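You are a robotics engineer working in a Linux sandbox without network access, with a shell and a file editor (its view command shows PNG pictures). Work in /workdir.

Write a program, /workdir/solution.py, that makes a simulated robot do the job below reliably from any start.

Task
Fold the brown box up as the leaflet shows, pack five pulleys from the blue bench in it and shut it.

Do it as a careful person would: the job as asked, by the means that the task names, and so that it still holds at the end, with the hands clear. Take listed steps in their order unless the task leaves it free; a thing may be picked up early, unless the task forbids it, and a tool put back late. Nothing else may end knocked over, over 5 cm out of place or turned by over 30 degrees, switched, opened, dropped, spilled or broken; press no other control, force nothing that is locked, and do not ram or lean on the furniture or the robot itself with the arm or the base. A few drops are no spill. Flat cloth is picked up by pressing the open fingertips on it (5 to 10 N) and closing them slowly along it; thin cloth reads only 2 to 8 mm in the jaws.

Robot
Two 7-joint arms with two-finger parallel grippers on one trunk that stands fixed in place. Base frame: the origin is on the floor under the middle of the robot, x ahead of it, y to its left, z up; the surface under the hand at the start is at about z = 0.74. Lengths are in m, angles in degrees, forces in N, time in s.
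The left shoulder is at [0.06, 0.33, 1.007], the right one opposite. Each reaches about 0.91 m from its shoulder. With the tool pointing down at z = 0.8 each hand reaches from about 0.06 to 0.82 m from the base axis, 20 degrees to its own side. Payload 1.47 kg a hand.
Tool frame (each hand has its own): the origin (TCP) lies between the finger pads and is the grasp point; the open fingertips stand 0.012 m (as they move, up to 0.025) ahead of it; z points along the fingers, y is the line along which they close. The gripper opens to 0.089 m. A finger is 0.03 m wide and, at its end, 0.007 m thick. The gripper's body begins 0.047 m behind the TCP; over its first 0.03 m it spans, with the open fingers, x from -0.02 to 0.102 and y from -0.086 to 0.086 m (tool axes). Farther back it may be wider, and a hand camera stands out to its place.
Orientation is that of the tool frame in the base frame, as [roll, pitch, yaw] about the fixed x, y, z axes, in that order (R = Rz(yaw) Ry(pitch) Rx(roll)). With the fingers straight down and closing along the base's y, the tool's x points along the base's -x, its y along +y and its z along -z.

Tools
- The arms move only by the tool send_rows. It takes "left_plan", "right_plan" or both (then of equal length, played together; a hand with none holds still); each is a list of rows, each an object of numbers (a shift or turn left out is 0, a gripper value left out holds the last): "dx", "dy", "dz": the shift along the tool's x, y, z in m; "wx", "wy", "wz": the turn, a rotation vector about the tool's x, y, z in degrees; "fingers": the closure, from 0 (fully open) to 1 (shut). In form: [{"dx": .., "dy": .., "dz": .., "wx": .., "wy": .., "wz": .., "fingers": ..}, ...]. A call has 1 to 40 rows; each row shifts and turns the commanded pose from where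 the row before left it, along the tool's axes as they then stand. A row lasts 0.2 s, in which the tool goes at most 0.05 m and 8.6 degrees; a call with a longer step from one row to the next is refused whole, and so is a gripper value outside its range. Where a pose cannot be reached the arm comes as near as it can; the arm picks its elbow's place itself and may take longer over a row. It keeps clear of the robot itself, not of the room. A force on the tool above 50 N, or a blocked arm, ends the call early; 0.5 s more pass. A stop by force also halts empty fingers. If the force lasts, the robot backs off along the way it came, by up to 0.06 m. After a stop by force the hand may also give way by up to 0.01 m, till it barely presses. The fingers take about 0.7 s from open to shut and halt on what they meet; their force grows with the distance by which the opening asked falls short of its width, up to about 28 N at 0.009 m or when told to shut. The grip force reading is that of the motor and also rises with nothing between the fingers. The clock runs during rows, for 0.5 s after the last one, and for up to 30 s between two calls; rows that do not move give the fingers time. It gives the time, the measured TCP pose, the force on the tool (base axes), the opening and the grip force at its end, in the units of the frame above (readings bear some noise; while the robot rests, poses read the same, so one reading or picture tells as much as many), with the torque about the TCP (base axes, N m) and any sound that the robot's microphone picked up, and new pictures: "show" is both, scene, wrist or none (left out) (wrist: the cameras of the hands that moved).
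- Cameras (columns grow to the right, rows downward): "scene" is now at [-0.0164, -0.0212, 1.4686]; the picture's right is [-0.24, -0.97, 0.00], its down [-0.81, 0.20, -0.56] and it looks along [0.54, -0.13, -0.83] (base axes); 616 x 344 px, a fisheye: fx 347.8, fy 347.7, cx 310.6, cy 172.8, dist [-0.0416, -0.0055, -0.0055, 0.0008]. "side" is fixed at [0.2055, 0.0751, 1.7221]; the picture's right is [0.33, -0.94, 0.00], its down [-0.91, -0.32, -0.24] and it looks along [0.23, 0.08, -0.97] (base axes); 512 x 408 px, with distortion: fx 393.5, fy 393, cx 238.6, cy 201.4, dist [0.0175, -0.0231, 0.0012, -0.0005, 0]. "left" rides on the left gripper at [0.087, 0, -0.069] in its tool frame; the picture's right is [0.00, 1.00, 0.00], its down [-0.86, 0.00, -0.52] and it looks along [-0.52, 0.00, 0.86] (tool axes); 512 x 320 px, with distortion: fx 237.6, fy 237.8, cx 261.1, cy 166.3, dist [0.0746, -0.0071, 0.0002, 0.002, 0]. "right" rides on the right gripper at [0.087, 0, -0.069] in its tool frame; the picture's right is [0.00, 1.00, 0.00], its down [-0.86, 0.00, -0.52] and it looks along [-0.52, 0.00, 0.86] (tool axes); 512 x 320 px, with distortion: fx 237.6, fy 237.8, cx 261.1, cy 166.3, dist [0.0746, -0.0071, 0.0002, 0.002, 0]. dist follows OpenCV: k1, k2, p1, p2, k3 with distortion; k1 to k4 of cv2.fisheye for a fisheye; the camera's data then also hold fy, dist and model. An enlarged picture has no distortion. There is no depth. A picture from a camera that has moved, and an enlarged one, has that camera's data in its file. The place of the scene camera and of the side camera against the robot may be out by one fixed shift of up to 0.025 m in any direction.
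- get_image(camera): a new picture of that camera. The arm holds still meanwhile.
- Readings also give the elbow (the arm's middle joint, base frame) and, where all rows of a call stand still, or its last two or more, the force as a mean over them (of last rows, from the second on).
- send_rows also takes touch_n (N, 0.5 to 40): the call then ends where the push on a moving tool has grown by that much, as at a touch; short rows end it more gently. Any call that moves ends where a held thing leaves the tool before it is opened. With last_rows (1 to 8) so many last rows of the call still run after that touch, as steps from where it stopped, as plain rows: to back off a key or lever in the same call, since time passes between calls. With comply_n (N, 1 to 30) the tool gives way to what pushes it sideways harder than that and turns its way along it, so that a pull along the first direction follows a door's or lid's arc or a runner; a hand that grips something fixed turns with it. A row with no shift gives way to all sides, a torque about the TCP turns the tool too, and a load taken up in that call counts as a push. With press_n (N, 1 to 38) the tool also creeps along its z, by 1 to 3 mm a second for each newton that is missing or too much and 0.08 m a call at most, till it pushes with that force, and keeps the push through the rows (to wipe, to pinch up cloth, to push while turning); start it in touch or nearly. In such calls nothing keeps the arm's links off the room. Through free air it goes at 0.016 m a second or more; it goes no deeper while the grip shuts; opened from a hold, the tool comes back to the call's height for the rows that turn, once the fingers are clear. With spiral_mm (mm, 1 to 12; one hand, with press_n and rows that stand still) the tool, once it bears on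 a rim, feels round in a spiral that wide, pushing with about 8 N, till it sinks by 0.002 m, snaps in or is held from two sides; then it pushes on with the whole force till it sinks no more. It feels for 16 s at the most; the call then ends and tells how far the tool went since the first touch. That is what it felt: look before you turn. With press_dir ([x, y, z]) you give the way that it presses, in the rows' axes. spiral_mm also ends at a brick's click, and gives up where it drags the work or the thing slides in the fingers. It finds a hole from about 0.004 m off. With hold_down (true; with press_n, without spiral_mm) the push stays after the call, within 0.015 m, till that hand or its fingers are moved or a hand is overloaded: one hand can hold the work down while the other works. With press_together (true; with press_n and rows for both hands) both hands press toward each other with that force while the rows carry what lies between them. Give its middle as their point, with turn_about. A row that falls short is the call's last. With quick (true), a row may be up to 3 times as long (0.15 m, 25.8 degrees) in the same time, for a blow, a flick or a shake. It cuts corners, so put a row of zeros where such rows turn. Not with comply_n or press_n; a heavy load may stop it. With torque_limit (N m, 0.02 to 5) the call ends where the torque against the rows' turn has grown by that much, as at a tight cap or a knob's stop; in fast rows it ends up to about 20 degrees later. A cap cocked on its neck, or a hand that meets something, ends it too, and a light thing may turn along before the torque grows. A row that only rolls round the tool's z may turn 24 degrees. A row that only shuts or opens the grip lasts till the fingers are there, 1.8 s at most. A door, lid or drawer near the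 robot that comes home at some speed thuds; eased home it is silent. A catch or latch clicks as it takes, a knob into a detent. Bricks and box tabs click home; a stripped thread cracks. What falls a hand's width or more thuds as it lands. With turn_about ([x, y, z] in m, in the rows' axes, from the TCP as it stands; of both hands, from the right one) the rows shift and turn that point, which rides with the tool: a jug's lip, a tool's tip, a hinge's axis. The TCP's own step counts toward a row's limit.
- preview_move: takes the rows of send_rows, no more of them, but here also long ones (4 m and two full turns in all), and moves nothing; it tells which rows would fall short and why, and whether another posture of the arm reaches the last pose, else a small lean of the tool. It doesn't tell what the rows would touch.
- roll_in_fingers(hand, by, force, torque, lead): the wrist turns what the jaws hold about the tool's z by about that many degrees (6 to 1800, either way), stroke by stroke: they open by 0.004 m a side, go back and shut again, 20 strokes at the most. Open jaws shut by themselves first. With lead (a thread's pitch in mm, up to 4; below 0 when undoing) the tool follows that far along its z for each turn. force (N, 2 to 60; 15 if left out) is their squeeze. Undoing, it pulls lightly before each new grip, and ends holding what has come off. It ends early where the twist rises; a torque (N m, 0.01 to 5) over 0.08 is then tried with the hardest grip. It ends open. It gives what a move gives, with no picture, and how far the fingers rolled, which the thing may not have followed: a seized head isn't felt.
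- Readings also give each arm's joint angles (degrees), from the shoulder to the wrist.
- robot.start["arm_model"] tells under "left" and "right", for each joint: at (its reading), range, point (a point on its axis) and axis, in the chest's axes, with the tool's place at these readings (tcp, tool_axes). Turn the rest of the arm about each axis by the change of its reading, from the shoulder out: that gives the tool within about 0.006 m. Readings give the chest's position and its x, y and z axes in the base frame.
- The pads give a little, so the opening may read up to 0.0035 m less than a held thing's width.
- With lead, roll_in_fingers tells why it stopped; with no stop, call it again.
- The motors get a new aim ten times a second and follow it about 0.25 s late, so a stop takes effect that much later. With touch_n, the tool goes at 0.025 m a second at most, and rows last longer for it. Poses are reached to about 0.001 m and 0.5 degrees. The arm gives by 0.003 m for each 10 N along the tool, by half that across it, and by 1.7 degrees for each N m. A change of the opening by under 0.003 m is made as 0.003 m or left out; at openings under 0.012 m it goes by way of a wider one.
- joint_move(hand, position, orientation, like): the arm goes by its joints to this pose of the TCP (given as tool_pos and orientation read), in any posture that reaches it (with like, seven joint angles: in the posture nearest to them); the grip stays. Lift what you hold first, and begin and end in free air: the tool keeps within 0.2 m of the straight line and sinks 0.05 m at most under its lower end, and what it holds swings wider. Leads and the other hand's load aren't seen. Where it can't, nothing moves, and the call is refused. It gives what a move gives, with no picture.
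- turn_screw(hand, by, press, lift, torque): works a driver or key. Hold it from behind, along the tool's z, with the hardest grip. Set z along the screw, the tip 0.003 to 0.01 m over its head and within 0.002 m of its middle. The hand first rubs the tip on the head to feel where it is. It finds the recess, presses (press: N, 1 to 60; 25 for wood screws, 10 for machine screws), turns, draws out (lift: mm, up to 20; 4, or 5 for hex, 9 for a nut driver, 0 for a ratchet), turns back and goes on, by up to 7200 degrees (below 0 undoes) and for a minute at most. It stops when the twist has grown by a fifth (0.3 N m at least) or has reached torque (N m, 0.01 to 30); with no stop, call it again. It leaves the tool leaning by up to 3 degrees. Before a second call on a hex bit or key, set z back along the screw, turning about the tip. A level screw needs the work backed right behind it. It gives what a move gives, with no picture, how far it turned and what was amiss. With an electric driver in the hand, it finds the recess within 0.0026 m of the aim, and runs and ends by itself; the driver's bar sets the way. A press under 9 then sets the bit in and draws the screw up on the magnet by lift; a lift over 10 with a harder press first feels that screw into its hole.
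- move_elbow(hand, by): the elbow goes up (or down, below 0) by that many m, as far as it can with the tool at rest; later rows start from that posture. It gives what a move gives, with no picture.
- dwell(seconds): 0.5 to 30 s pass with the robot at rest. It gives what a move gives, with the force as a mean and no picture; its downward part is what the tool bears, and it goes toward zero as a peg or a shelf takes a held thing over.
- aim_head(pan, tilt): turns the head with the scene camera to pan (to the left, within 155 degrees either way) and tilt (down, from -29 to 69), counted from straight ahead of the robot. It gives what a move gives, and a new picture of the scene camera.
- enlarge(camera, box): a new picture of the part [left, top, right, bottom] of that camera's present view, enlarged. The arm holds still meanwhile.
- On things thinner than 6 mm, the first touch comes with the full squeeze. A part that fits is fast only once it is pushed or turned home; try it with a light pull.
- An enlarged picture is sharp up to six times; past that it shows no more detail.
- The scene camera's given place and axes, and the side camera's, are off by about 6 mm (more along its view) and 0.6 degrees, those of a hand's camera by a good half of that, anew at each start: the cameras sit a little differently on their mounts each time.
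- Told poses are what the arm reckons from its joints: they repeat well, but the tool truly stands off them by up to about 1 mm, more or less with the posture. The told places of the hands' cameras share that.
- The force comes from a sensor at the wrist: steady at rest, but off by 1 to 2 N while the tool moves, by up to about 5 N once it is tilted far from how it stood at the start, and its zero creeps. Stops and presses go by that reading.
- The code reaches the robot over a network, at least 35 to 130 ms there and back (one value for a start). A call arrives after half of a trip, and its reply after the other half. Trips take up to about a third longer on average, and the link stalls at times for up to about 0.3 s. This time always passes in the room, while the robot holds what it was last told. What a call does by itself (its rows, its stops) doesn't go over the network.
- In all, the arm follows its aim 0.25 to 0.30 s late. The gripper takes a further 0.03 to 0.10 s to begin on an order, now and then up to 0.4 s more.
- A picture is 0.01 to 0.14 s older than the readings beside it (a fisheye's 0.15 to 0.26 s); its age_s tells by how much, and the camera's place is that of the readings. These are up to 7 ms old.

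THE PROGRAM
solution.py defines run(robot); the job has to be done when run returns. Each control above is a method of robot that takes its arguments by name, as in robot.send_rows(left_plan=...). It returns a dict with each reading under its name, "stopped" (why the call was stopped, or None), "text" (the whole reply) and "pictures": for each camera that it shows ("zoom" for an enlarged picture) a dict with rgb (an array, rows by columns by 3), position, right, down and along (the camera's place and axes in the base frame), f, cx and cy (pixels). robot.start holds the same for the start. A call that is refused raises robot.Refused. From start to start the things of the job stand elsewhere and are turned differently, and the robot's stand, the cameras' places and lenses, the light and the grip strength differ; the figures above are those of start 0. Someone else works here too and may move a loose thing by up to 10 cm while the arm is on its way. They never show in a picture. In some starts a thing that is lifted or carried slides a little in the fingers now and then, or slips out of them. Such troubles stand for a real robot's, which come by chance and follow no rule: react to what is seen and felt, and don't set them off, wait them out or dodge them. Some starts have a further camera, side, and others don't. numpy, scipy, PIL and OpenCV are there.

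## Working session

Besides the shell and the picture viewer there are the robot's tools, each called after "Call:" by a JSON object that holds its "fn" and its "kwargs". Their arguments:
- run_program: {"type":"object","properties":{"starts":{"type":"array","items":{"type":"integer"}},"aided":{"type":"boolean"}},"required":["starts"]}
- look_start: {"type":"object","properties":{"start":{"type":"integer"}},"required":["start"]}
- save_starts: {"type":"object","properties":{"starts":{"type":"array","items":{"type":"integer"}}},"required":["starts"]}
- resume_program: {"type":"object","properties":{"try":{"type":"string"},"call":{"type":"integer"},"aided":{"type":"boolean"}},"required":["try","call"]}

Start 0 reads:
time_s: 0.0
left_tool_pos: [0.4205, 0.1919, 1.0174]
left_orientation: [180.0, 0.0, 179.9]
left_wrist_force: [0.0, 0.0, 0.0]
left_ft_torque: [0.0, 0.0, 0.0]
left_finger_gap: 0.0887
left_grip_force: 0.1
left_joint angles: [72.0, -25.5, -43.2, 126.0, -17.9, 74.0, -143.2]
left_elbow: [0.0661, 0.4279, 1.2881]
right_tool_pos: [0.4463, -0.1222, 0.9972]
right_orientation: [180.0, 0.0, -180.0]
right_wrist_force: [0.0, 0.0, 0.0]
right_ft_torque: [0.0, 0.0, 0.0]
right_finger_gap: 0.0887
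right_grip_force: 0.0
right_joint angles: [36.7, -7.0, -8.0, 119.5, -1.1, 67.4, -150.9]
right_elbow: [0.0771, -0.3261, 1.304]
chest position: [0.0001, 0.0001, 1.0069]
chest axes: [[1.0, 0.0, 0.0], [0.0, 1.0, 0.0], [0.0, 0.0, 1.0]]
head pan, tilt: [-13.9, 56.1]
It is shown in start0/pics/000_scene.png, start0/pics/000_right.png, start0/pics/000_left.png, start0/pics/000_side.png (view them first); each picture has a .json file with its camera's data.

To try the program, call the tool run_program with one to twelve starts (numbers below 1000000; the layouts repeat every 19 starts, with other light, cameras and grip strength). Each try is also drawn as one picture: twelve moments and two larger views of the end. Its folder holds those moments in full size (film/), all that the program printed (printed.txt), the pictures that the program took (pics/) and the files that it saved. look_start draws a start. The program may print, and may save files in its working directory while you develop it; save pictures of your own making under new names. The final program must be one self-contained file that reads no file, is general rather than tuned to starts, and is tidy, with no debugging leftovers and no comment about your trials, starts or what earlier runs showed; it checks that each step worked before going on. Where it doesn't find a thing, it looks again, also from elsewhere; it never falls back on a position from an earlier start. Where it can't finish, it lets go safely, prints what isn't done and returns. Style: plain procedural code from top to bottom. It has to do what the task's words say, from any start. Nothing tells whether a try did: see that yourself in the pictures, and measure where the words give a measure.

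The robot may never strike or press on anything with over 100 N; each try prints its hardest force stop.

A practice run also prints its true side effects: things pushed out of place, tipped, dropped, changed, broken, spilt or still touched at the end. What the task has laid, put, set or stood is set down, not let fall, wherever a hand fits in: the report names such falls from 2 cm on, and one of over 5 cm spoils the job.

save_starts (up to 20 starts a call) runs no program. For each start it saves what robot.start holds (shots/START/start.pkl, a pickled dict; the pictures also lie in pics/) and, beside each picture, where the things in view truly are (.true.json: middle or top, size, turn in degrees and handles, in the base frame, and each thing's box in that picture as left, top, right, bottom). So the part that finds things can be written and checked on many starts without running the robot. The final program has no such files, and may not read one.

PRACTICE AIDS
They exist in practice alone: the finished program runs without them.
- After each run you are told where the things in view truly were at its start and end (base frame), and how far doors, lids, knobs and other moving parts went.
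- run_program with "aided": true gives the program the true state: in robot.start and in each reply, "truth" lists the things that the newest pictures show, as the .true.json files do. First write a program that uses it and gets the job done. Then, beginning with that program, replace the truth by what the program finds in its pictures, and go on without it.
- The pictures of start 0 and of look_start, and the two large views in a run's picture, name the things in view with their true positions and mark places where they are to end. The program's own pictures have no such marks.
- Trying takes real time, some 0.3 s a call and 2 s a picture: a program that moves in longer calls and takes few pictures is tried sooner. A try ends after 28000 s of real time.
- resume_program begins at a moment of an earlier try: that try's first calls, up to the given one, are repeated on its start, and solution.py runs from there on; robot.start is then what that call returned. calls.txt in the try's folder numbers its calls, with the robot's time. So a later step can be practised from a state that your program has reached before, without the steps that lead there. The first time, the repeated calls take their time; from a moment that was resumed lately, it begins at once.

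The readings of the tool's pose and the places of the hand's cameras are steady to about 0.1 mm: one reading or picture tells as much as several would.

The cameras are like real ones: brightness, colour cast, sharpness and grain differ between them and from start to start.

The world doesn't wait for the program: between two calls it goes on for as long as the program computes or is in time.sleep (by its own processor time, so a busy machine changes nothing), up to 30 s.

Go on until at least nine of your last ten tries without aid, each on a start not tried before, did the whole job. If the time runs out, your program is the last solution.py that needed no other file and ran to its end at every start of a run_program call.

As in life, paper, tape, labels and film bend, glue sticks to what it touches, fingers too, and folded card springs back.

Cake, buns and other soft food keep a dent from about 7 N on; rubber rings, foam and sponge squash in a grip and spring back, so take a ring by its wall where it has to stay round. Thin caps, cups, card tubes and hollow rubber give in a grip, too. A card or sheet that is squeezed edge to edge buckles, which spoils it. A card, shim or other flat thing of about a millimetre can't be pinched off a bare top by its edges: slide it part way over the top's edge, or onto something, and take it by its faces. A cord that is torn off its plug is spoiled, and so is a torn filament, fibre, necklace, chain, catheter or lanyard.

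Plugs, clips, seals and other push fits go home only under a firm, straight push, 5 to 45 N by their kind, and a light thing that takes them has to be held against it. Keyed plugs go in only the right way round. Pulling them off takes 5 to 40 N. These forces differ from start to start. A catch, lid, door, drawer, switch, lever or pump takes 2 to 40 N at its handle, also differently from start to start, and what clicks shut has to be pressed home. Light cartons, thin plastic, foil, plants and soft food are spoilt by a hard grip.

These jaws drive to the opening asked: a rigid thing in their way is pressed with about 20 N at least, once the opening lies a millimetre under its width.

```bash
cd /workdir; ls -laR . | head -50; cat start0/pics/*.json; nproc; free -g; python3 -c "import numpy, scipy, cv2, PIL; print(numpy.__version__, scipy.__version__, cv2.__version__, PIL.__version__)"; pip list 2>/dev/null
```

```text
.:
total 16
drwxr-xr-x  4 agent agent 4096 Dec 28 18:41 .
drwxr-xr-x 22 root  root  4096 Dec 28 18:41 ..
drwxr-xr-x  2 agent agent 4096 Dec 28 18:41 pics
drwxr-xr-x  3 agent agent 4096 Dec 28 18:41 start0

./pics:
total 8
drwxr-xr-x 2 agent agent 4096 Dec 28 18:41 .
drwxr-xr-x 4 agent agent 4096 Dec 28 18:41 ..

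./start0:
total 12
drwxr-xr-x 3 agent agent 4096 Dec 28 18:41 .
drwxr-xr-x 4 agent agent 4096 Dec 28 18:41 ..
drwxr-xr-x 2 agent agent 4096 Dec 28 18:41 pics

./start0/pics:
total 1108
drwxr-xr-x 2 agent agent   4096 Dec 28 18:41 .
drwxr-xr-x 3 agent agent   4096 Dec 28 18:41 ..
-rw-r--r-- 1 agent agent    268 Jan  1  1970 000_left.json
-rw-r--r-- 1 agent agent 245467 Jan  1  1970 000_left.png
-rw-r--r-- 1 agent agent    272 Jan  1  1970 000_right.json
-rw-r--r-- 1 agent agent 252212 Jan  1  1970 000_right.png
-rw-r--r-- 1 agent agent    277 Jan  1  1970 000_scene.json
-rw-r--r-- 1 agent agent 325971 Jan  1  1970 000_scene.png
-rw-r--r-- 1 agent agent    276 Jan  1  1970 000_side.json
-rw-r--r-- 1 agent agent 279876 Jan  1  1970 000_side.png
{"position": [0.3335, 0.192, 1.0863], "right": [0.0018, 1.0, 0.0008], "down": [0.856, -0.0019, 0.517], "along": [0.517, -0.0003, -0.856], "f": 237.6, "cx": 261.1, "cy": 166.3, "fy": 237.8, "dist": [0.0746, -0.0071, 0.0002, 0.002, 0], "model": "radial", "age_s": 0.047}{"position": [0.3595, -0.1228, 1.0668], "right": [0.0004, 1.0, -0.0002], "down": [0.856, -0.0002, 0.5169], "along": [0.5169, -0.0004, -0.856], "f": 237.6, "cx": 261.1, "cy": 166.3, "fy": 237.8, "dist": [0.0746, -0.0071, 0.0002, 0.002, 0], "model": "radial", "age_s": 0.03}{"position": [-0.0164, -0.0212, 1.4686], "right": [-0.2401, -0.9708, 0.0], "down": [-0.8055, 0.1992, -0.558], "along": [0.5417, -0.134, -0.8298], "f": 347.8, "cx": 310.6, "cy": 172.8, "fy": 347.7, "dist": [-0.0416, -0.0055, -0.0055, 0.0008], "model": "fisheye", "age_s": 0.254}{"position": [0.2055, 0.0751, 1.7221], "right": [0.3343, -0.9424, 0.0], "down": [-0.9143, -0.3244, -0.2424], "along": [0.2284, 0.081, -0.9702], "f": 393.5, "cx": 238.6, "cy": 201.4, "fy": 393.0, "dist": [0.0175, -0.0231, 0.0012, -0.0005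, 0], "model": "radial", "age_s": 0.052}2
               total        used        free      shared  buff/cache   available
Mem:               3           0           3           0           0           3
Swap:              0           0           0
2.3.5 1.16.1 4.12.0 12.3.0
```

View /workdir/start0/pics/000_scene.png

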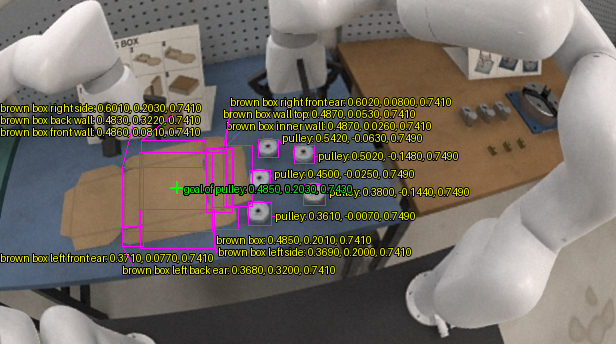

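View /workdir/start0/pics/000_right.png

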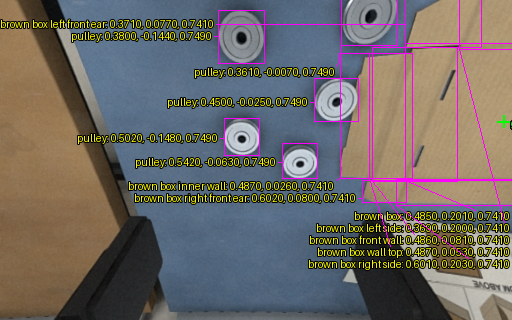

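View /workdir/start0/pics/000_left.png

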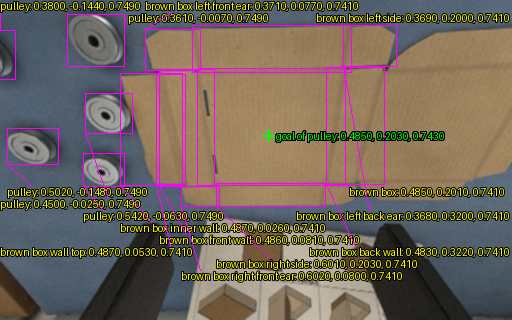

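View /workdir/start0/pics/000_side.png

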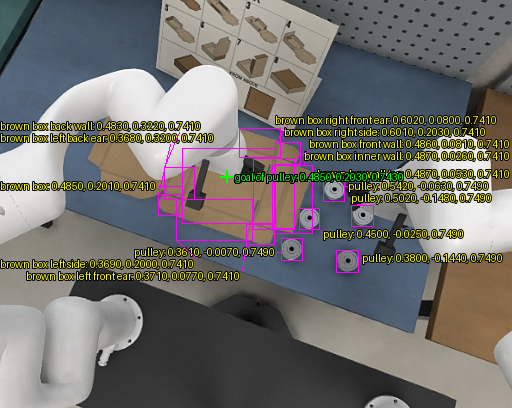

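Call:
{"fn": "save_starts", "kwargs": {"starts": [0,1,2,3,4,5,6,7,8,9,10,11,12,13,14,15,16,17,18]}}

```text
shots/0: start.pkl, pics/000_scene.true.json, pics/000_right.true.json, pics/000_left.true.json, pics/000_side.true.json
shots/1: start.pkl, pics/000_scene.true.json, pics/000_right.true.json, pics/000_left.true.json, pics/000_side.true.json
shots/2: start.pkl, pics/000_scene.true.json, pics/000_right.true.json, pics/000_left.true.json, pics/000_side.true.json
shots/3: start.pkl, pics/000_scene.true.json, pics/000_right.true.json, pics/000_left.true.json, pics/000_side.true.json
shots/4: start.pkl, pics/000_scene.true.json, pics/000_right.true.json, pics/000_left.true.json, pics/000_side.true.json
shots/5: start.pkl, pics/000_scene.true.json, pics/000_right.true.json, pics/000_left.true.json, pics/000_side.true.json
shots/6: start.pkl, pics/000_scene.true.json, pics/000_right.true.json, pics/000_left.true.json, pics/000_side.true.json
shots/7: start.pkl, pics/000_scene.true.json, pics/000_right.true.json, pics/000_left.true.json, pics/000_side.true.json
shots/8: start.pkl, pics/000_scene.true.json, pics/000_right.true.json, pics/000_left.true.json, pics/000_side.true.json
shots/9: start.pkl, pics/000_scene.true.json, pics/000_right.true.json, pics/000_left.true.json, pics/000_side.true.json
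shots/10: start.pkl, pics/000_scene.true.json, pics/000_right.true.json, pics/000_left.true.json, pics/000_side.true.json
shots/11: start.pkl, pics/000_scene.true.json, pics/000_right.true.json, pics/000_left.true.json, pics/000_side.true.json
shots/12: start.pkl, pics/000_scene.true.json, pics/000_right.true.json, pics/000_left.true.json, pics/000_side.true.json
shots/13: start.pkl, pics/000_scene.true.json, pics/000_right.true.json, pics/000_left.true.json, pics/000_side.true.json
shots/14: start.pkl, pics/000_scene.true.json, pics/000_right.true.json, pics/000_left.true.json, pics/000_side.true.json
shots/15: start.pkl, pics/000_scene.true.json, pics/000_right.true.json, pics/000_left.true.json, pics/000_side.true.json
shots/16: start.pkl, pics/000_scene.true.json, pics/000_right.true.json, pics/000_left.true.json, pics/000_side.true.json
shots/17: start.pkl, pics/000_scene.true.json, pics/000_right.true.json, pics/000_left.true.json, pics/000_side.true.json
shots/18: start.pkl, pics/000_scene.true.json, pics/000_right.true.json, pics/000_left.true.json, pics/000_side.true.json
```

```bash
cd /workdir; ls shots/0/pics; python3 -c "
import json,pickle
for c in ['scene','side','left']:
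  d=json.load(open(f'shots/0/pics/000_{c}.true.json'))
  print(c)
  for t in (d if isinstance(d,list) else d.items()): print(t)
s=pickle.load(open('shots/0/start.pkl','rb'))
for k,v in s.items():
  if k!='pictures': print(k,v)
print({k:(vv if k!='rgb' else vv.shape) for k,vv in s['pictures']['scene'].items()})
"
```

```text
000_left.json
000_left.png
000_left.true.json
000_right.json
000_right.png
000_right.true.json
000_scene.json
000_scene.png
000_scene.true.json
000_side.json
000_side.png
000_side.true.json
scene
('time_s', 0.0)
('things', [{'name': 'brown box', 'centre': [0.485, 0.201, 0.741], 'size': [0.183, 0.193, 0.003], 'yaw': 1.0, 'tilt': 0, 'foot_top_z': [0.74, 0.743], 'box': [139, 152, 212, 231]}, {'name': 'pulley', 'centre': [0.38, -0.144, 0.749], 'size': [0.05, 0.05, 0.018], 'yaw': -88.0, 'tilt': 0, 'foot_top_z': [0.74, 0.758], 'box': [303, 184, 325, 205]}, {'name': 'brown box inside', 'top': [0.485, 0.203, 0.743], 'size': [0.156, 0.156], 'yaw': 1.0}, {'name': 'pulley', 'centre': [0.361, -0.007, 0.749], 'size': [0.05, 0.05, 0.018], 'yaw': -87.0, 'tilt': 0, 'foot_top_z': [0.74, 0.758], 'box': [248, 202, 271, 225]}, {'name': 'pulley', 'centre': [0.502, -0.148, 0.749], 'size': [0.05, 0.05, 0.018], 'yaw': -13.0, 'tilt': 0, 'foot_top_z': [0.74, 0.758], 'box': [294, 145, 314, 163]}, {'name': 'pulley', 'centre': [0.45, -0.025, 0.749], 'size': [0.05, 0.05, 0.018], 'yaw': -40.0, 'tilt': 0, 'foot_top_z': [0.74, 0.758], 'box': [249, 170, 270, 191]}, {'name': 'pulley', 'centre': [0.542, -0.063, 0.749], 'size': [0.05, 0.05, 0.018], 'yaw': 5.0, 'tilt': 0, 'foot_top_z': [0.74, 0.758], 'box': [258, 139, 278, 157]}, {'name': 'brown box left side', 'centre': [0.369, 0.2, 0.741], 'moves': 'turns', 'axis': [-0.01, 1.0, 0.0], 'pivot': [0.393, 0.2, 0.741], 'now': 0.0, 'shut_open':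 [90.0, 0.0], 'box': [140, 209, 214, 248]}, {'name': 'brown box inner wall', 'centre': [0.487, 0.026, 0.741], 'handles': [[0.487, 0.011, 0.741]], 'moves': 'turns', 'axis': [-1.0, -0.01, 0.0], 'pivot': [0.487, 0.05, 0.741], 'now': 0.0, 'shut_open': [90.0, 0.0], 'box': [226, 145, 252, 206]}, {'name': 'brown box left front ear', 'centre': [0.371, 0.077, 0.741], 'handles': [[0.381, 0.055, 0.741]], 'moves': 'turns', 'axis': [-1.0, -0.01, 0.0], 'pivot': [0.37, 0.107, 0.741], 'now': -0.0, 'shut_open': [90.0, 0.0], 'box': [212, 207, 238, 229]}, {'name': 'brown box front wall', 'centre': [0.486, 0.081, 0.741], 'moves': 'turns', 'axis': [-1.0, -0.01, 0.0], 'pivot': [0.486, 0.105, 0.741], 'now': -0.0, 'shut_open': [90.0, 0.0], 'box': [206, 148, 232, 212]}, {'name': 'brown box left back ear', 'centre': [0.368, 0.32, 0.741], 'handles': [[0.377, 0.341, 0.741]], 'moves': 'turns', 'axis': [1.0, 0.01, 0.0], 'pivot': [0.367, 0.293, 0.741], 'now': 0.0, 'shut_open': [90.0, 0.0], 'box': [122, 226, 143, 246]}, {'name': 'brown box back wall', 'centre': [0.483, 0.322, 0.741], 'moves': 'turns', 'axis': [1.0, 0.01, 0.0], 'pivot': [0.484, 0.298, 0.741], 'now': -0.0, 'shut_open': [90.0, 0.0], 'box': [122, 167, 143, 231]}, {'name': 'brown box wall top', 'centre': [0.487, 0.053, 0.741], 'moves': 'turns', 'axis': [-1.0, -0.01, 0.0], 'pivot': [0.487, 0.057, 0.741], 'now': -0.0, 'shut_open': [90.0, 0.0], 'box': [223, 148, 233, 206]}, {'name': 'brown box right side', 'centre': [0.601, 0.203, 0.741], 'moves': 'turns', 'axis': [0.01, -1.0, 0.0], 'pivot': [0.576, 0.202, 0.741], 'now': 0.0, 'shut_open': [90.0, 0.0], 'box': [141, 140, 205, 167]}, {'name': 'brown box right front ear', 'centre': [0.602, 0.08, 0.741], 'handles': [[0.598, 0.058, 0.741]], 'moves': 'turns', 'axis': [-1.0, -0.01, 0.0], 'pivot': [0.602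, 0.11, 0.741], 'now': -0.0, 'shut_open': [90.0, 0.0], 'box': [203, 137, 226, 152]}])
side
('time_s', 0.0)
('things', [{'name': 'brown box', 'centre': [0.485, 0.201, 0.741], 'size': [0.183, 0.193, 0.003], 'yaw': 1.0, 'tilt': 0, 'foot_top_z': [0.74, 0.743], 'box': [182, 148, 275, 223]}, {'name': 'pulley', 'centre': [0.38, -0.144, 0.749], 'size': [0.05, 0.05, 0.018], 'yaw': -88.0, 'tilt': 0, 'foot_top_z': [0.74, 0.758], 'box': [336, 250, 358, 272]}, {'name': 'brown box inside', 'top': [0.485, 0.203, 0.743], 'size': [0.156, 0.156], 'yaw': 1.0}, {'name': 'pulley', 'centre': [0.361, -0.007, 0.749], 'size': [0.05, 0.05, 0.018], 'yaw': -87.0, 'tilt': 0, 'foot_top_z': [0.74, 0.758], 'box': [281, 238, 302, 260]}, {'name': 'pulley', 'centre': [0.502, -0.148, 0.749], 'size': [0.05, 0.05, 0.018], 'yaw': -13.0, 'tilt': 0, 'foot_top_z': [0.74, 0.758], 'box': [351, 205, 373, 226]}, {'name': 'pulley', 'centre': [0.45, -0.025, 0.749], 'size': [0.05, 0.05, 0.018], 'yaw': -40.0, 'tilt': 0, 'foot_top_z': [0.74, 0.758], 'box': [299, 208, 319, 229]}, {'name': 'pulley', 'centre': [0.542, -0.063, 0.749], 'size': [0.05, 0.05, 0.018], 'yaw': 5.0, 'tilt': 0, 'foot_top_z': [0.74, 0.758], 'box': [323, 180, 344, 201]}, {'name': 'brown box left side', 'centre': [0.369, 0.2, 0.741], 'moves': 'turns', 'axis': [-0.01, 1.0, 0.0], 'pivot': [0.393, 0.2, 0.741], 'now': 0.0, 'shut_open': [90.0, 0.0], 'box': [176, 199, 252, 240]}, {'name': 'brown box inner wall', 'centre': [0.487, 0.026, 0.741], 'handles': [[0.487, 0.011, 0.741]], 'moves': 'turns', 'axis': [-1.0, -0.01, 0.0], 'pivot': [0.487, 0.05, 0.741], 'now': 0.0, 'shut_open': [90.0, 0.0], 'box': [274, 165, 312, 233]}, {'name': 'brown box left front ear', 'centre': [0.371, 0.077, 0.741], 'handles': [[0.381, 0.055, 0.741]], 'moves': 'turns', 'axis': [-1.0,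 -0.01, 0.0], 'pivot': [0.37, 0.107, 0.741], 'now': -0.0, 'shut_open': [90.0, 0.0], 'box': [246, 224, 274, 244]}, {'name': 'brown box front wall', 'centre': [0.486, 0.081, 0.741], 'moves': 'turns', 'axis': [-1.0, -0.01, 0.0], 'pivot': [0.486, 0.105, 0.741], 'now': -0.0, 'shut_open': [90.0, 0.0], 'box': [253, 158, 294, 229]}, {'name': 'brown box left back ear', 'centre': [0.368, 0.32, 0.741], 'handles': [[0.377, 0.341, 0.741]], 'moves': 'turns', 'axis': [1.0, 0.01, 0.0], 'pivot': [0.367, 0.293, 0.741], 'now': 0.0, 'shut_open': [90.0, 0.0], 'box': [158, 194, 182, 215]}, {'name': 'brown box back wall', 'centre': [0.483, 0.322, 0.741], 'moves': 'turns', 'axis': [1.0, 0.01, 0.0], 'pivot': [0.484, 0.298, 0.741], 'now': -0.0, 'shut_open': [90.0, 0.0], 'box': [164, 167, 194, 199]}, {'name': 'brown box wall top', 'centre': [0.487, 0.053, 0.741], 'moves': 'turns', 'axis': [-1.0, -0.01, 0.0], 'pivot': [0.487, 0.057, 0.741], 'now': -0.0, 'shut_open': [90.0, 0.0], 'box': [272, 165, 294, 228]}, {'name': 'brown box right side', 'centre': [0.601, 0.203, 0.741], 'moves': 'turns', 'axis': [0.01, -1.0, 0.0], 'pivot': [0.576, 0.202, 0.741], 'now': 0.0, 'shut_open': [90.0, 0.0], 'box': [239, 128, 280, 157]}, {'name': 'brown box right front ear', 'centre': [0.602, 0.08, 0.741], 'handles': [[0.598, 0.058, 0.741]], 'moves': 'turns', 'axis': [-1.0, -0.01, 0.0], 'pivot': [0.602, 0.11, 0.741], 'now': -0.0, 'shut_open': [90.0, 0.0], 'box': [275, 142, 300, 164]}])
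left
('time_s', 0.0)
('things', [{'name': 'brown box', 'centre': [0.485, 0.201, 0.741], 'size': [0.183, 0.193, 0.003], 'yaw': 1.0, 'tilt': 0, 'foot_top_z': [0.74, 0.743], 'box': [197, 68, 345, 185]}, {'name': 'pulley', 'centre': [0.38, -0.144, 0.749], 'size': [0.05, 0.05, 0.018], 'yaw': -88.0, 'tilt': 0, 'foot_top_z': [0.74, 0.758], 'box': [-20, 30, 15, 79]}, {'name': 'brown box inside', 'top': [0.485, 0.203, 0.743], 'size': [0.156, 0.156], 'yaw': 1.0}, {'name': 'pulley', 'centre': [0.361, -0.007, 0.749], 'size': [0.05, 0.05, 0.018], 'yaw': -87.0, 'tilt': 0, 'foot_top_z': [0.74, 0.758], 'box': [67, 14, 124, 66]}, {'name': 'pulley', 'centre': [0.502, -0.148, 0.749], 'size': [0.05, 0.05, 0.018], 'yaw': -13.0, 'tilt': 0, 'foot_top_z': [0.74, 0.758], 'box': [7, 128, 58, 164]}, {'name': 'pulley', 'centre': [0.45, -0.025, 0.749], 'size': [0.05, 0.05, 0.018], 'yaw': -40.0, 'tilt': 0, 'foot_top_z': [0.74, 0.758], 'box': [85, 93, 132, 133]}, {'name': 'pulley', 'centre': [0.542, -0.063, 0.749], 'size': [0.05, 0.05, 0.018], 'yaw': 5.0, 'tilt': 0, 'foot_top_z': [0.74, 0.758], 'box': [83, 153, 124, 186]}, {'name': 'brown box left side', 'centre': [0.369, 0.2, 0.741], 'moves': 'turns', 'axis': [-0.01, 1.0, 0.0], 'pivot': [0.393, 0.2, 0.741], 'now': 0.0, 'shut_open': [90.0, 0.0], 'box': [192, 25, 351, 72]}, {'name': 'brown box inner wall', 'centre': [0.487, 0.026, 0.741], 'handles': [[0.487, 0.011, 0.741]], 'moves': 'turns', 'axis': [-1.0, -0.01, 0.0], 'pivot': [0.487, 0.05, 0.741], 'now': 0.0, 'shut_open': [90.0, 0.0], 'box': [120, 73, 182, 185]}, {'name': 'brown box left front ear', 'centre': [0.371, 0.077, 0.741], 'handles': [[0.381, 0.055, 0.741]], 'moves': 'turns', 'axis': [-1.0, -0.01, 0.0], 'pivot': [0.37, 0.107, 0.741], 'now': -0.0, 'shut_open': [90.0, 0.0], 'box': [145, 29, 200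, 70]}, {'name': 'brown box front wall', 'centre': [0.486, 0.081, 0.741], 'moves': 'turns', 'axis': [-1.0, -0.01, 0.0], 'pivot': [0.486, 0.105, 0.741], 'now': -0.0, 'shut_open': [90.0, 0.0], 'box': [159, 69, 214, 186]}, {'name': 'brown box left back ear', 'centre': [0.368, 0.32, 0.741], 'handles': [[0.377, 0.341, 0.741]], 'moves': 'turns', 'axis': [1.0, 0.01, 0.0], 'pivot': [0.367, 0.293, 0.741], 'now': 0.0, 'shut_open': [90.0, 0.0], 'box': [343, 25, 396, 66]}, {'name': 'brown box back wall', 'centre': [0.483, 0.322, 0.741], 'moves': 'turns', 'axis': [1.0, 0.01, 0.0], 'pivot': [0.484, 0.298, 0.741], 'now': -0.0, 'shut_open': [90.0, 0.0], 'box': [326, 67, 384, 184]}, {'name': 'brown box wall top', 'centre': [0.487, 0.053, 0.741], 'moves': 'turns', 'axis': [-1.0, -0.01, 0.0], 'pivot': [0.487, 0.057, 0.741], 'now': -0.0, 'shut_open': [90.0, 0.0], 'box': [156, 74, 185, 184]}, {'name': 'brown box right side', 'centre': [0.601, 0.203, 0.741], 'moves': 'turns', 'axis': [0.01, -1.0, 0.0], 'pivot': [0.576, 0.202, 0.741], 'now': 0.0, 'shut_open': [90.0, 0.0], 'box': [216, 183, 325, 206]}, {'name': 'brown box right front ear', 'centre': [0.602, 0.08, 0.741], 'handles': [[0.598, 0.058, 0.741]], 'moves': 'turns', 'axis': [-1.0, -0.01, 0.0], 'pivot': [0.602, 0.11, 0.741], 'now': -0.0, 'shut_open': [90.0, 0.0], 'box': [181, 186, 219, 206]}])
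stopped None
text time_s: 0.0
left_tool_pos: [0.4205, 0.1919, 1.0174]
left_orientation: [180.0, 0.0, 179.9]
left_wrist_force: [0.0, 0.0, 0.0]
left_ft_torque: [0.0, 0.0, 0.0]
left_finger_gap: 0.0887
left_grip_force: 0.1
left_joint angles: [72.0, -25.5, -43.2, 126.0, -17.9, 74.0, -143.2]
left_elbow: [0.0661, 0.4279, 1.2881]
right_tool_pos: [0.4463, -0.1222, 0.9972]
right_orientation: [180.0, 0.0, -180.0]
right_wrist_force: [0.0, 0.0, 0.0]
right_ft_torque: [0.0, 0.0, 0.0]
right_finger_gap: 0.0887
right_grip_force: 0.0
right_joint angles: [36.7, -7.0, -8.0, 119.5, -1.1, 67.4, -150.9]
right_elbow: [0.0771, -0.3261, 1.304]
chest position: [0.0001, 0.0001, 1.0069]
chest axes: [[1.0, 0.0, 0.0], [0.0, 1.0, 0.0], [0.0, 0.0, 1.0]]
head pan, tilt: [-13.9, 56.1]
time_s 0.0
left_tool_pos [0.4205, 0.1919, 1.0174]
left_orientation [180.0, 0.0, 179.9]
left_wrist_force [0.0, 0.0, 0.0]
left_ft_torque [0.0, 0.0, 0.0]
left_finger_gap 0.0887
left_grip_force 0.1
left_joint angles [72.0, -25.5, -43.2, 126.0, -17.9, 74.0, -143.2]
left_elbow [0.0661, 0.4279, 1.2881]
right_tool_pos [0.4463, -0.1222, 0.9972]
right_orientation [180.0, 0.0, -180.0]
right_wrist_force [0.0, 0.0, 0.0]
right_ft_torque [0.0, 0.0, 0.0]
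right_finger_gap 0.0887
right_grip_force 0.0
right_joint angles [36.7, -7.0, -8.0, 119.5, -1.1, 67.4, -150.9]
right_elbow [0.0771, -0.3261, 1.304]
chest position [0.0001, 0.0001, 1.0069]
chest axes [[1.0, 0.0, 0.0], [0.0, 1.0, 0.0], [0.0, 0.0, 1.0]]
head pan, tilt [-13.9, 56.1]
arm_model {'left': {'at': [72.04, -25.49, -43.18, 126.0, -17.87, 73.98, -143.24], 'range': [[-175.0, 175.0], [-116.0, 118.0], [-175.0, 175.0], [-3.0, 181.0], [-175.0, 175.0], [-95.0, 178.0], [-175.0, 175.0]], 'point': [[0.06, 0.33, 0.0], [0.06, 0.33, 0.0], [0.0211, 0.4499, 0.2645], [0.066, 0.4281, 0.281], [0.3599, 0.2374, 0.2571], [0.3599, 0.2374, 0.2571], [0.4206, 0.1919, 0.16]], 'axis': [[0.0, 0.0, -1.0], [0.9513, 0.3083, 0.0], [0.1327, -0.4093, -0.9027], [0.5033, 0.8124, -0.2945], [-0.7688, 0.5765, 0.2767], [0.6, 0.8, 0.0004], [0.0004, -0.0008, 1.0]], 'slides': [False, False, False, False, False, False, False], 'tcp': [0.4205, 0.192, 0.0102], 'tool_axes': [[-1.0, 0.002, 0.0004], [0.002, 1.0, 0.0008], [-0.0004, 0.0008, -1.0]]}, 'right': {'at': [36.7, -7.01, -8.04, 119.54, -1.05, 67.43, -150.87], 'range': [[-175.0, 175.0], [-116.0, 118.0], [-175.0, 175.0], [-3.0, 181.0], [-175.0, 175.0], [-95.0, 178.0], [-175.0, 175.0]], 'point': [[0.06, -0.33, 0.0], [0.06, -0.33, 0.0], [0.0313, -0.3514, 0.2908], [0.0771, -0.3264, 0.2972], [0.38, -0.1593, 0.2371], [0.38, -0.1593, 0.2371], [0.4464, -0.1223, 0.1401]], 'axis': [[0.0, 0.0, 1.0], [-0.5976, 0.8018, 0.0], [-0.0979, -0.073, 0.9925], [-0.4804, 0.8769, 0.0171], [0.8065, 0.4493, -0.3842], [-0.4867, 0.8736, 0.0001], [-0.0004, -0.0001, -1.0]], 'slides': [False, False, False, False, False, False, False], 'tcp': [0.4463, -0.1223, -0.0097], 'tool_axes': [[-1.0, 0.0002, 0.0004], [0.0002, 1.0, -0.0001], [-0.0004, -0.0001, -1.0]]}}
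{'position': array([-0.0164, -0.0212,  1.4686]), 'right': array([-0.2401, -0.9708,  0.    ]), 'down': array([-0.8055,  0.1992, -0.558 ]), 'along': array([ 0.5417, -0.134 , -0.8298]), 'f': 347.8, 'cx': 310.6, 'cy': 172.8, 'fy': 347.7, 'dist': array([-0.0416, -0.0055, -0.0055,  0.0008]), 'model': 'fisheye', 'age_s': 0.254, 'rgb': (344, 616, 3)}
```

```bash
cd /workdir; mkdir -p tmp; cat > tmp/mont.py <<'E'
import sys
from PIL import Image, ImageDraw
def mont(files,out,cols=3,scale=1.0):
    ims=[Image.open(f).convert('RGB') for f in files]
    w=max(i.width for i in ims);h=max(i.height for i in ims)
    w=int(w*scale);h=int(h*scale)
    rows=(len(ims)+cols-1)//cols
    M=Image.new('RGB',(w*cols,h*rows))
    for k,(i,f) in enumerate(zip(ims,files)):
        i=i.resize((int(i.width*scale),int(i.height*scale)),Image.LANCZOS)
        ImageDraw.Draw(i).text((2,2),'/'.join(f.split('/')[-3:]),fill=(255,255,0))
        M.paste(i,((k%cols)*w,(k//cols)*h))
    M.save(out)
if __name__=='__main__':
    mont(sys.argv[4:],sys.argv[1],int(sys.argv[2]),float(sys.argv[3]))
E
python3 tmp/mont.py tmp/m.png 3 1 $(for i in 0 1 2 3 4 5 6 7 8 9 10 11; do echo shots/$i/pics/000_scene.png; done)
python3 -c "
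import json,pickle,glob
import numpy as np
for i in range(19):
  T={}
  P=set()
  for f in glob.glob(f'shots/{i}/pics/*.true.json'):
    for t in json.load(open(f))['things']:
      if t['name']=='pulley': P.add((tuple(t['centre']),tuple(t['size'])))
      else: T[t['name']]=t
  s=pickle.load(open(f'shots/{i}/start.pkl','rb'))
  b=T['brown box']
  print(i,b['centre'],b['size'],b['yaw'],T['brown box inside']['size'],list(s['pictures']),s['left_tool_pos'],s['right_tool_pos'],s['chest position'])
  print('    ',[p[0][:2] for p in P],set(p[1] for p in P))
  print('    ',[k for k in T if not k.startswith('brown box')], T.get('brown box front wall',{}).get('pivot'))
"
```

```text
0 [0.485, 0.201, 0.741] [0.183, 0.193, 0.003] 1.0 [0.156, 0.156] ['scene', 'right', 'left', 'side'] [0.4205, 0.1919, 1.0174] [0.4463, -0.1222, 0.9972] [0.0001, 0.0001, 1.0069]
     [(0.361, -0.007), (0.542, -0.063), (0.38, -0.144), (0.45, -0.025), (0.502, -0.148)] {(0.05, 0.05, 0.018)}
     [] [0.486, 0.105, 0.741]
1 [0.443, 0.195, 0.741] [0.183, 0.193, 0.003] -20.0 [0.156, 0.156] ['scene', 'right', 'left', 'side'] [0.4294, 0.1718, 1.0379] [0.4133, -0.2082, 1.0612] [0.0001, 0.0002, 1.0068]
     [(0.35, -0.137), (0.526, -0.075), (0.517, -0.19), (0.444, -0.072), (0.318, -0.03)] {(0.05, 0.05, 0.018)}
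     [] [0.41, 0.104, 0.741]
2 [0.5, 0.101, 0.742] [0.183, 0.193, 0.003] 27.0 [0.156, 0.156] ['scene', 'right', 'left', 'side'] [0.4532, 0.0937, 1.0207] [0.3857, -0.2565, 1.0752] [-0.0, -0.0001, 1.007]
     [(0.319, -0.034), (0.379, -0.123), (0.293, -0.195), (0.505, -0.21), (0.417, -0.206)] {(0.05, 0.05, 0.018)}
     [] [0.543, 0.014, 0.742]
3 [0.555, 0.212, 0.741] [0.183, 0.193, 0.003] -15.0 [0.156, 0.156] ['scene', 'right', 'left', 'side'] [0.4402, 0.142, 1.0101] [0.4112, -0.2124, 1.0364] [0.0001, -0.0, 1.007]
     [(0.53, -0.204), (0.607, -0.08), (0.381, -0.046), (0.509, -0.114), (0.416, -0.206)] {(0.05, 0.05, 0.018)}
     [] [0.53, 0.118, 0.741]
4 [0.424, 0.209, 0.741] [0.183, 0.193, 0.003] -1.0 [0.156, 0.156] ['scene', 'right', 'left', 'side'] [0.4012, 0.2319, 1.0564] [0.4528, -0.0952, 1.0418] [-0.0, -0.0002, 1.0071]
     [(0.277, -0.018), (0.471, -0.128), (0.547, -0.024), (0.4, -0.025), (0.285, -0.103)] {(0.05, 0.05, 0.018)}
     [] [0.423, 0.113, 0.741]
5 [0.516, 0.236, 0.741] [0.183, 0.193, 0.003] 8.0 [0.156, 0.156] ['scene', 'right', 'left', 'side'] [0.4275, 0.1771, 1.0584] [0.4308, -0.1688, 1.0559] [0.0, 0.0, 1.007]
     [(0.403, -0.162), (0.511, -0.056), (0.412, -0.067), (0.63, -0.045), (0.595, -0.16)] {(0.05, 0.05, 0.018)}
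     [] [0.53, 0.141, 0.741]
6 [0.523, 0.243, 0.741] [0.183, 0.193, 0.003] -6.0 [0.156, 0.156] ['scene', 'right', 'left', 'side'] [0.4456, 0.2275, 1.059] [0.5059, -0.2206, 0.9811] [0.0, -0.0, 1.0071]
     [(0.591, -0.093), (0.394, 0.012), (0.493, -0.021), (0.415, -0.138), (0.506, -0.141)] {(0.05, 0.05, 0.018)}
     [] [0.513, 0.147, 0.741]
7 [0.536, 0.129, 0.741] [0.183, 0.193, 0.003] -3.0 [0.156, 0.156] ['scene', 'right', 'left', 'side'] [0.4374, 0.1509, 1.0662] [0.5473, -0.2876, 0.9923] [0.0001, 0.0001, 1.0071]
     [(0.599, -0.136), (0.376, -0.091), (0.423, -0.255), (0.502, -0.221), (0.466, -0.128)] {(0.05, 0.05, 0.018)}
     [] [0.531, 0.032, 0.741]
8 [0.541, 0.276, 0.741] [0.183, 0.193, 0.003] 6.0 [0.156, 0.156] ['scene', 'right', 'left', 'side'] [0.4382, 0.3053, 1.0451] [0.3846, -0.0727, 1.0756] [-0.0001, -0.0, 1.0071]
     [(0.543, -0.073), (0.5, 0.025), (0.365, 0.039), (0.419, -0.089), (0.633, 0.021)] {(0.05, 0.05, 0.018)}
     [] [0.551, 0.18, 0.741]
9 [0.494, 0.333, 0.741] [0.183, 0.193, 0.003] -33.0 [0.156, 0.156] ['scene', 'right', 'left', 'side'] [0.5612, 0.3472, 1.0183] [0.377, -0.1063, 1.0787] [0.0002, 0.0001, 1.007]
     [(0.591, -0.047), (0.418, -0.083), (0.5, 0.045), (0.508, -0.101), (0.392, 0.065)] {(0.05, 0.05, 0.018)}
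     [] [0.441, 0.252, 0.741]
10 [0.49, 0.22, 0.741] [0.183, 0.193, 0.003] -20.0 [0.156, 0.156] ['scene', 'right', 'left', 'side'] [0.4426, 0.1367, 1.0466] [0.4144, -0.2052, 1.0317] [-0.0, 0.0001, 1.007]
     [(0.408, -0.171), (0.493, -0.191), (0.615, -0.045), (0.379, -0.023), (0.48, -0.074)] {(0.05, 0.05, 0.018)}
     [] [0.457, 0.129, 0.741]
11 [0.518, 0.177, 0.741] [0.183, 0.193, 0.003] 6.0 [0.156, 0.156] ['scene', 'right', 'left', 'side'] [0.3717, 0.1238, 1.0778] [0.3983, -0.2341, 1.057] [-0.0001, -0.0002, 1.0069]
     [(0.379, -0.083), (0.42, -0.252), (0.48, -0.107), (0.379, -0.173), (0.516, -0.207)] {(0.05, 0.05, 0.018)}
     [] [0.528, 0.081, 0.741]
12 [0.373, 0.191, 0.741] [0.183, 0.193, 0.003] -4.0 [0.156, 0.156] ['scene', 'right', 'left', 'side'] [0.4403, 0.1417, 0.9899] [0.426, -0.18, 1.0146] [0.0, -0.0001, 1.007]
     [(0.388, -0.082), (0.316, -0.077), (0.488, -0.07), (0.425, -0.161), (0.3, -0.163)] {(0.05, 0.05, 0.018)}
     [] [0.366, 0.095, 0.741]
13 [0.586, 0.23, 0.741] [0.183, 0.193, 0.003] -17.0 [0.156, 0.156] ['scene', 'right', 'left', 'side'] [0.4416, 0.1373, 1.0434] [0.4095, -0.2155, 1.0392] [0.0, 0.0001, 1.0069]
     [(0.473, -0.21), (0.659, -0.136), (0.433, -0.067), (0.552, -0.05), (0.569, -0.184)] {(0.05, 0.05, 0.018)}
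     [] [0.558, 0.137, 0.741]
14 [0.508, 0.322, 0.741] [0.183, 0.193, 0.003] 24.0 [0.156, 0.156] ['scene', 'right', 'left', 'side'] [0.4254, 0.3239, 1.0044] [0.5227, -0.0899, 1.0321] [0.0, 0.0001, 1.0071]
     [(0.401, 0.021), (0.527, -0.105), (0.486, 0.039), (0.578, 0.033), (0.391, -0.078)] {(0.05, 0.05, 0.018)}
     [] [0.548, 0.234, 0.741]
15 [0.499, 0.232, 0.741] [0.183, 0.193, 0.003] 9.0 [0.156, 0.156] ['scene', 'right', 'left', 'side'] [0.473, 0.2154, 0.982] [0.4969, -0.2556, 0.9756] [0.0, -0.0001, 1.0072]
     [(0.574, -0.179), (0.39, -0.18), (0.63, -0.016), (0.489, -0.052), (0.397, -0.041)] {(0.05, 0.05, 0.018)}
     [] [0.513, 0.137, 0.741]
16 [0.386, 0.248, 0.741] [0.183, 0.193, 0.003] 10.0 [0.156, 0.156] ['scene', 'right', 'left', 'side'] [0.367, 0.2816, 1.0806] [0.5659, -0.0998, 0.9776] [-0.0001, -0.0, 1.0071]
     [(0.486, -0.115), (0.308, -0.155), (0.542, 0.047), (0.359, -0.017), (0.275, -0.011)] {(0.05, 0.05, 0.018)}
     [] [0.403, 0.153, 0.741]
17 [0.577, 0.324, 0.741] [0.183, 0.193, 0.003] -21.0 [0.156, 0.156] ['scene', 'right', 'left', 'side'] [0.3636, 0.2864, 1.0827] [0.376, -0.1091, 1.0756] [-0.0002, -0.0, 1.007]
     [(0.549, 0.026), (0.551, -0.141), (0.452, -0.003), (0.462, 0.094), (0.423, -0.085)] {(0.05, 0.05, 0.018)}
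     [] [0.542, 0.234, 0.741]
18 [0.593, 0.267, 0.741] [0.183, 0.193, 0.003] 22.0 [0.156, 0.156] ['scene', 'right', 'left', 'side'] [0.4163, 0.2031, 1.081] [0.3841, -0.0771, 1.0651] [-0.0001, -0.0, 1.0071]
     [(0.47, 0.067), (0.633, -0.019), (0.549, -0.019), (0.474, -0.149), (0.455, -0.042)] {(0.05, 0.05, 0.018)}
     [] [0.629, 0.177, 0.741]
```

View /workdir/tmp/m.png

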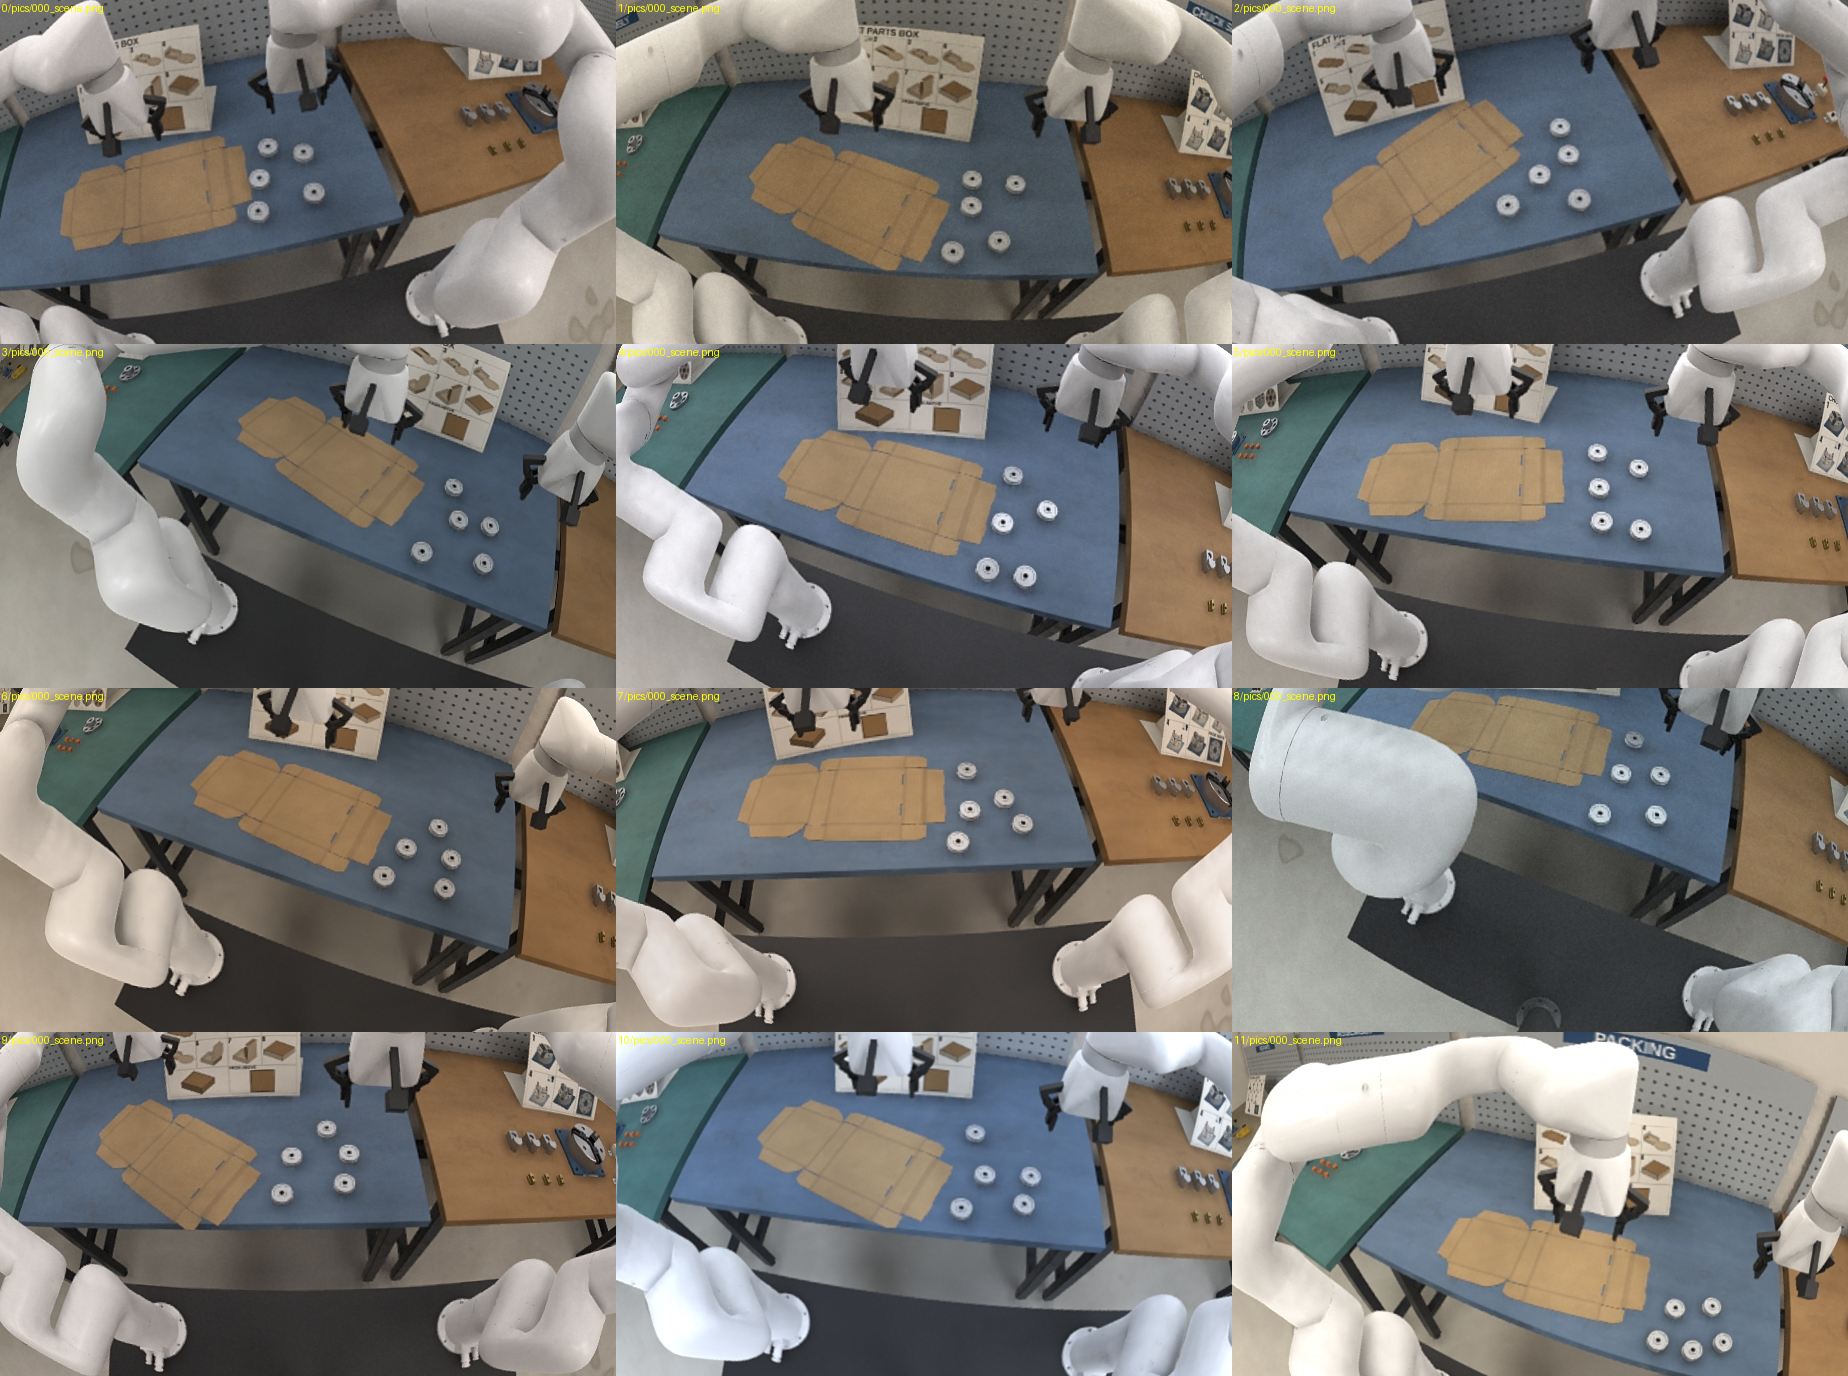

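```bash
cd /workdir; cat > solution.py <<'E'
import numpy as np, pickle, os
from scipy.spatial.transform import Rotation as Rot
from PIL import Image
def run(robot):
    print(os.getcwd())
    s=robot.start
    for t in s['truth']['things'] if isinstance(s['truth'],dict) else s['truth']: print(t)
    r=robot.send_rows(left_plan=[dict(dy=0.04,dx=0.01)]*9,right_plan=[dict(dy=-0.02)]*9)
    print(r['text'])
    r=robot.aim_head(pan=18,tilt=42)
    print(r.keys())
    for t in r['truth']: print(t)
    for box in ([200,60,420,230],[230,70,340,160],[310,70,420,160],[230,130,340,220],[310,130,420,220]):
        r=robot.enlarge(camera='scene',box=box)
        print({k:(v if k!='rgb' else v.shape) for k,v in r['pictures']['zoom'].items()})
    r=robot.get_image(camera='side')
E
```

```text
(no output)
```

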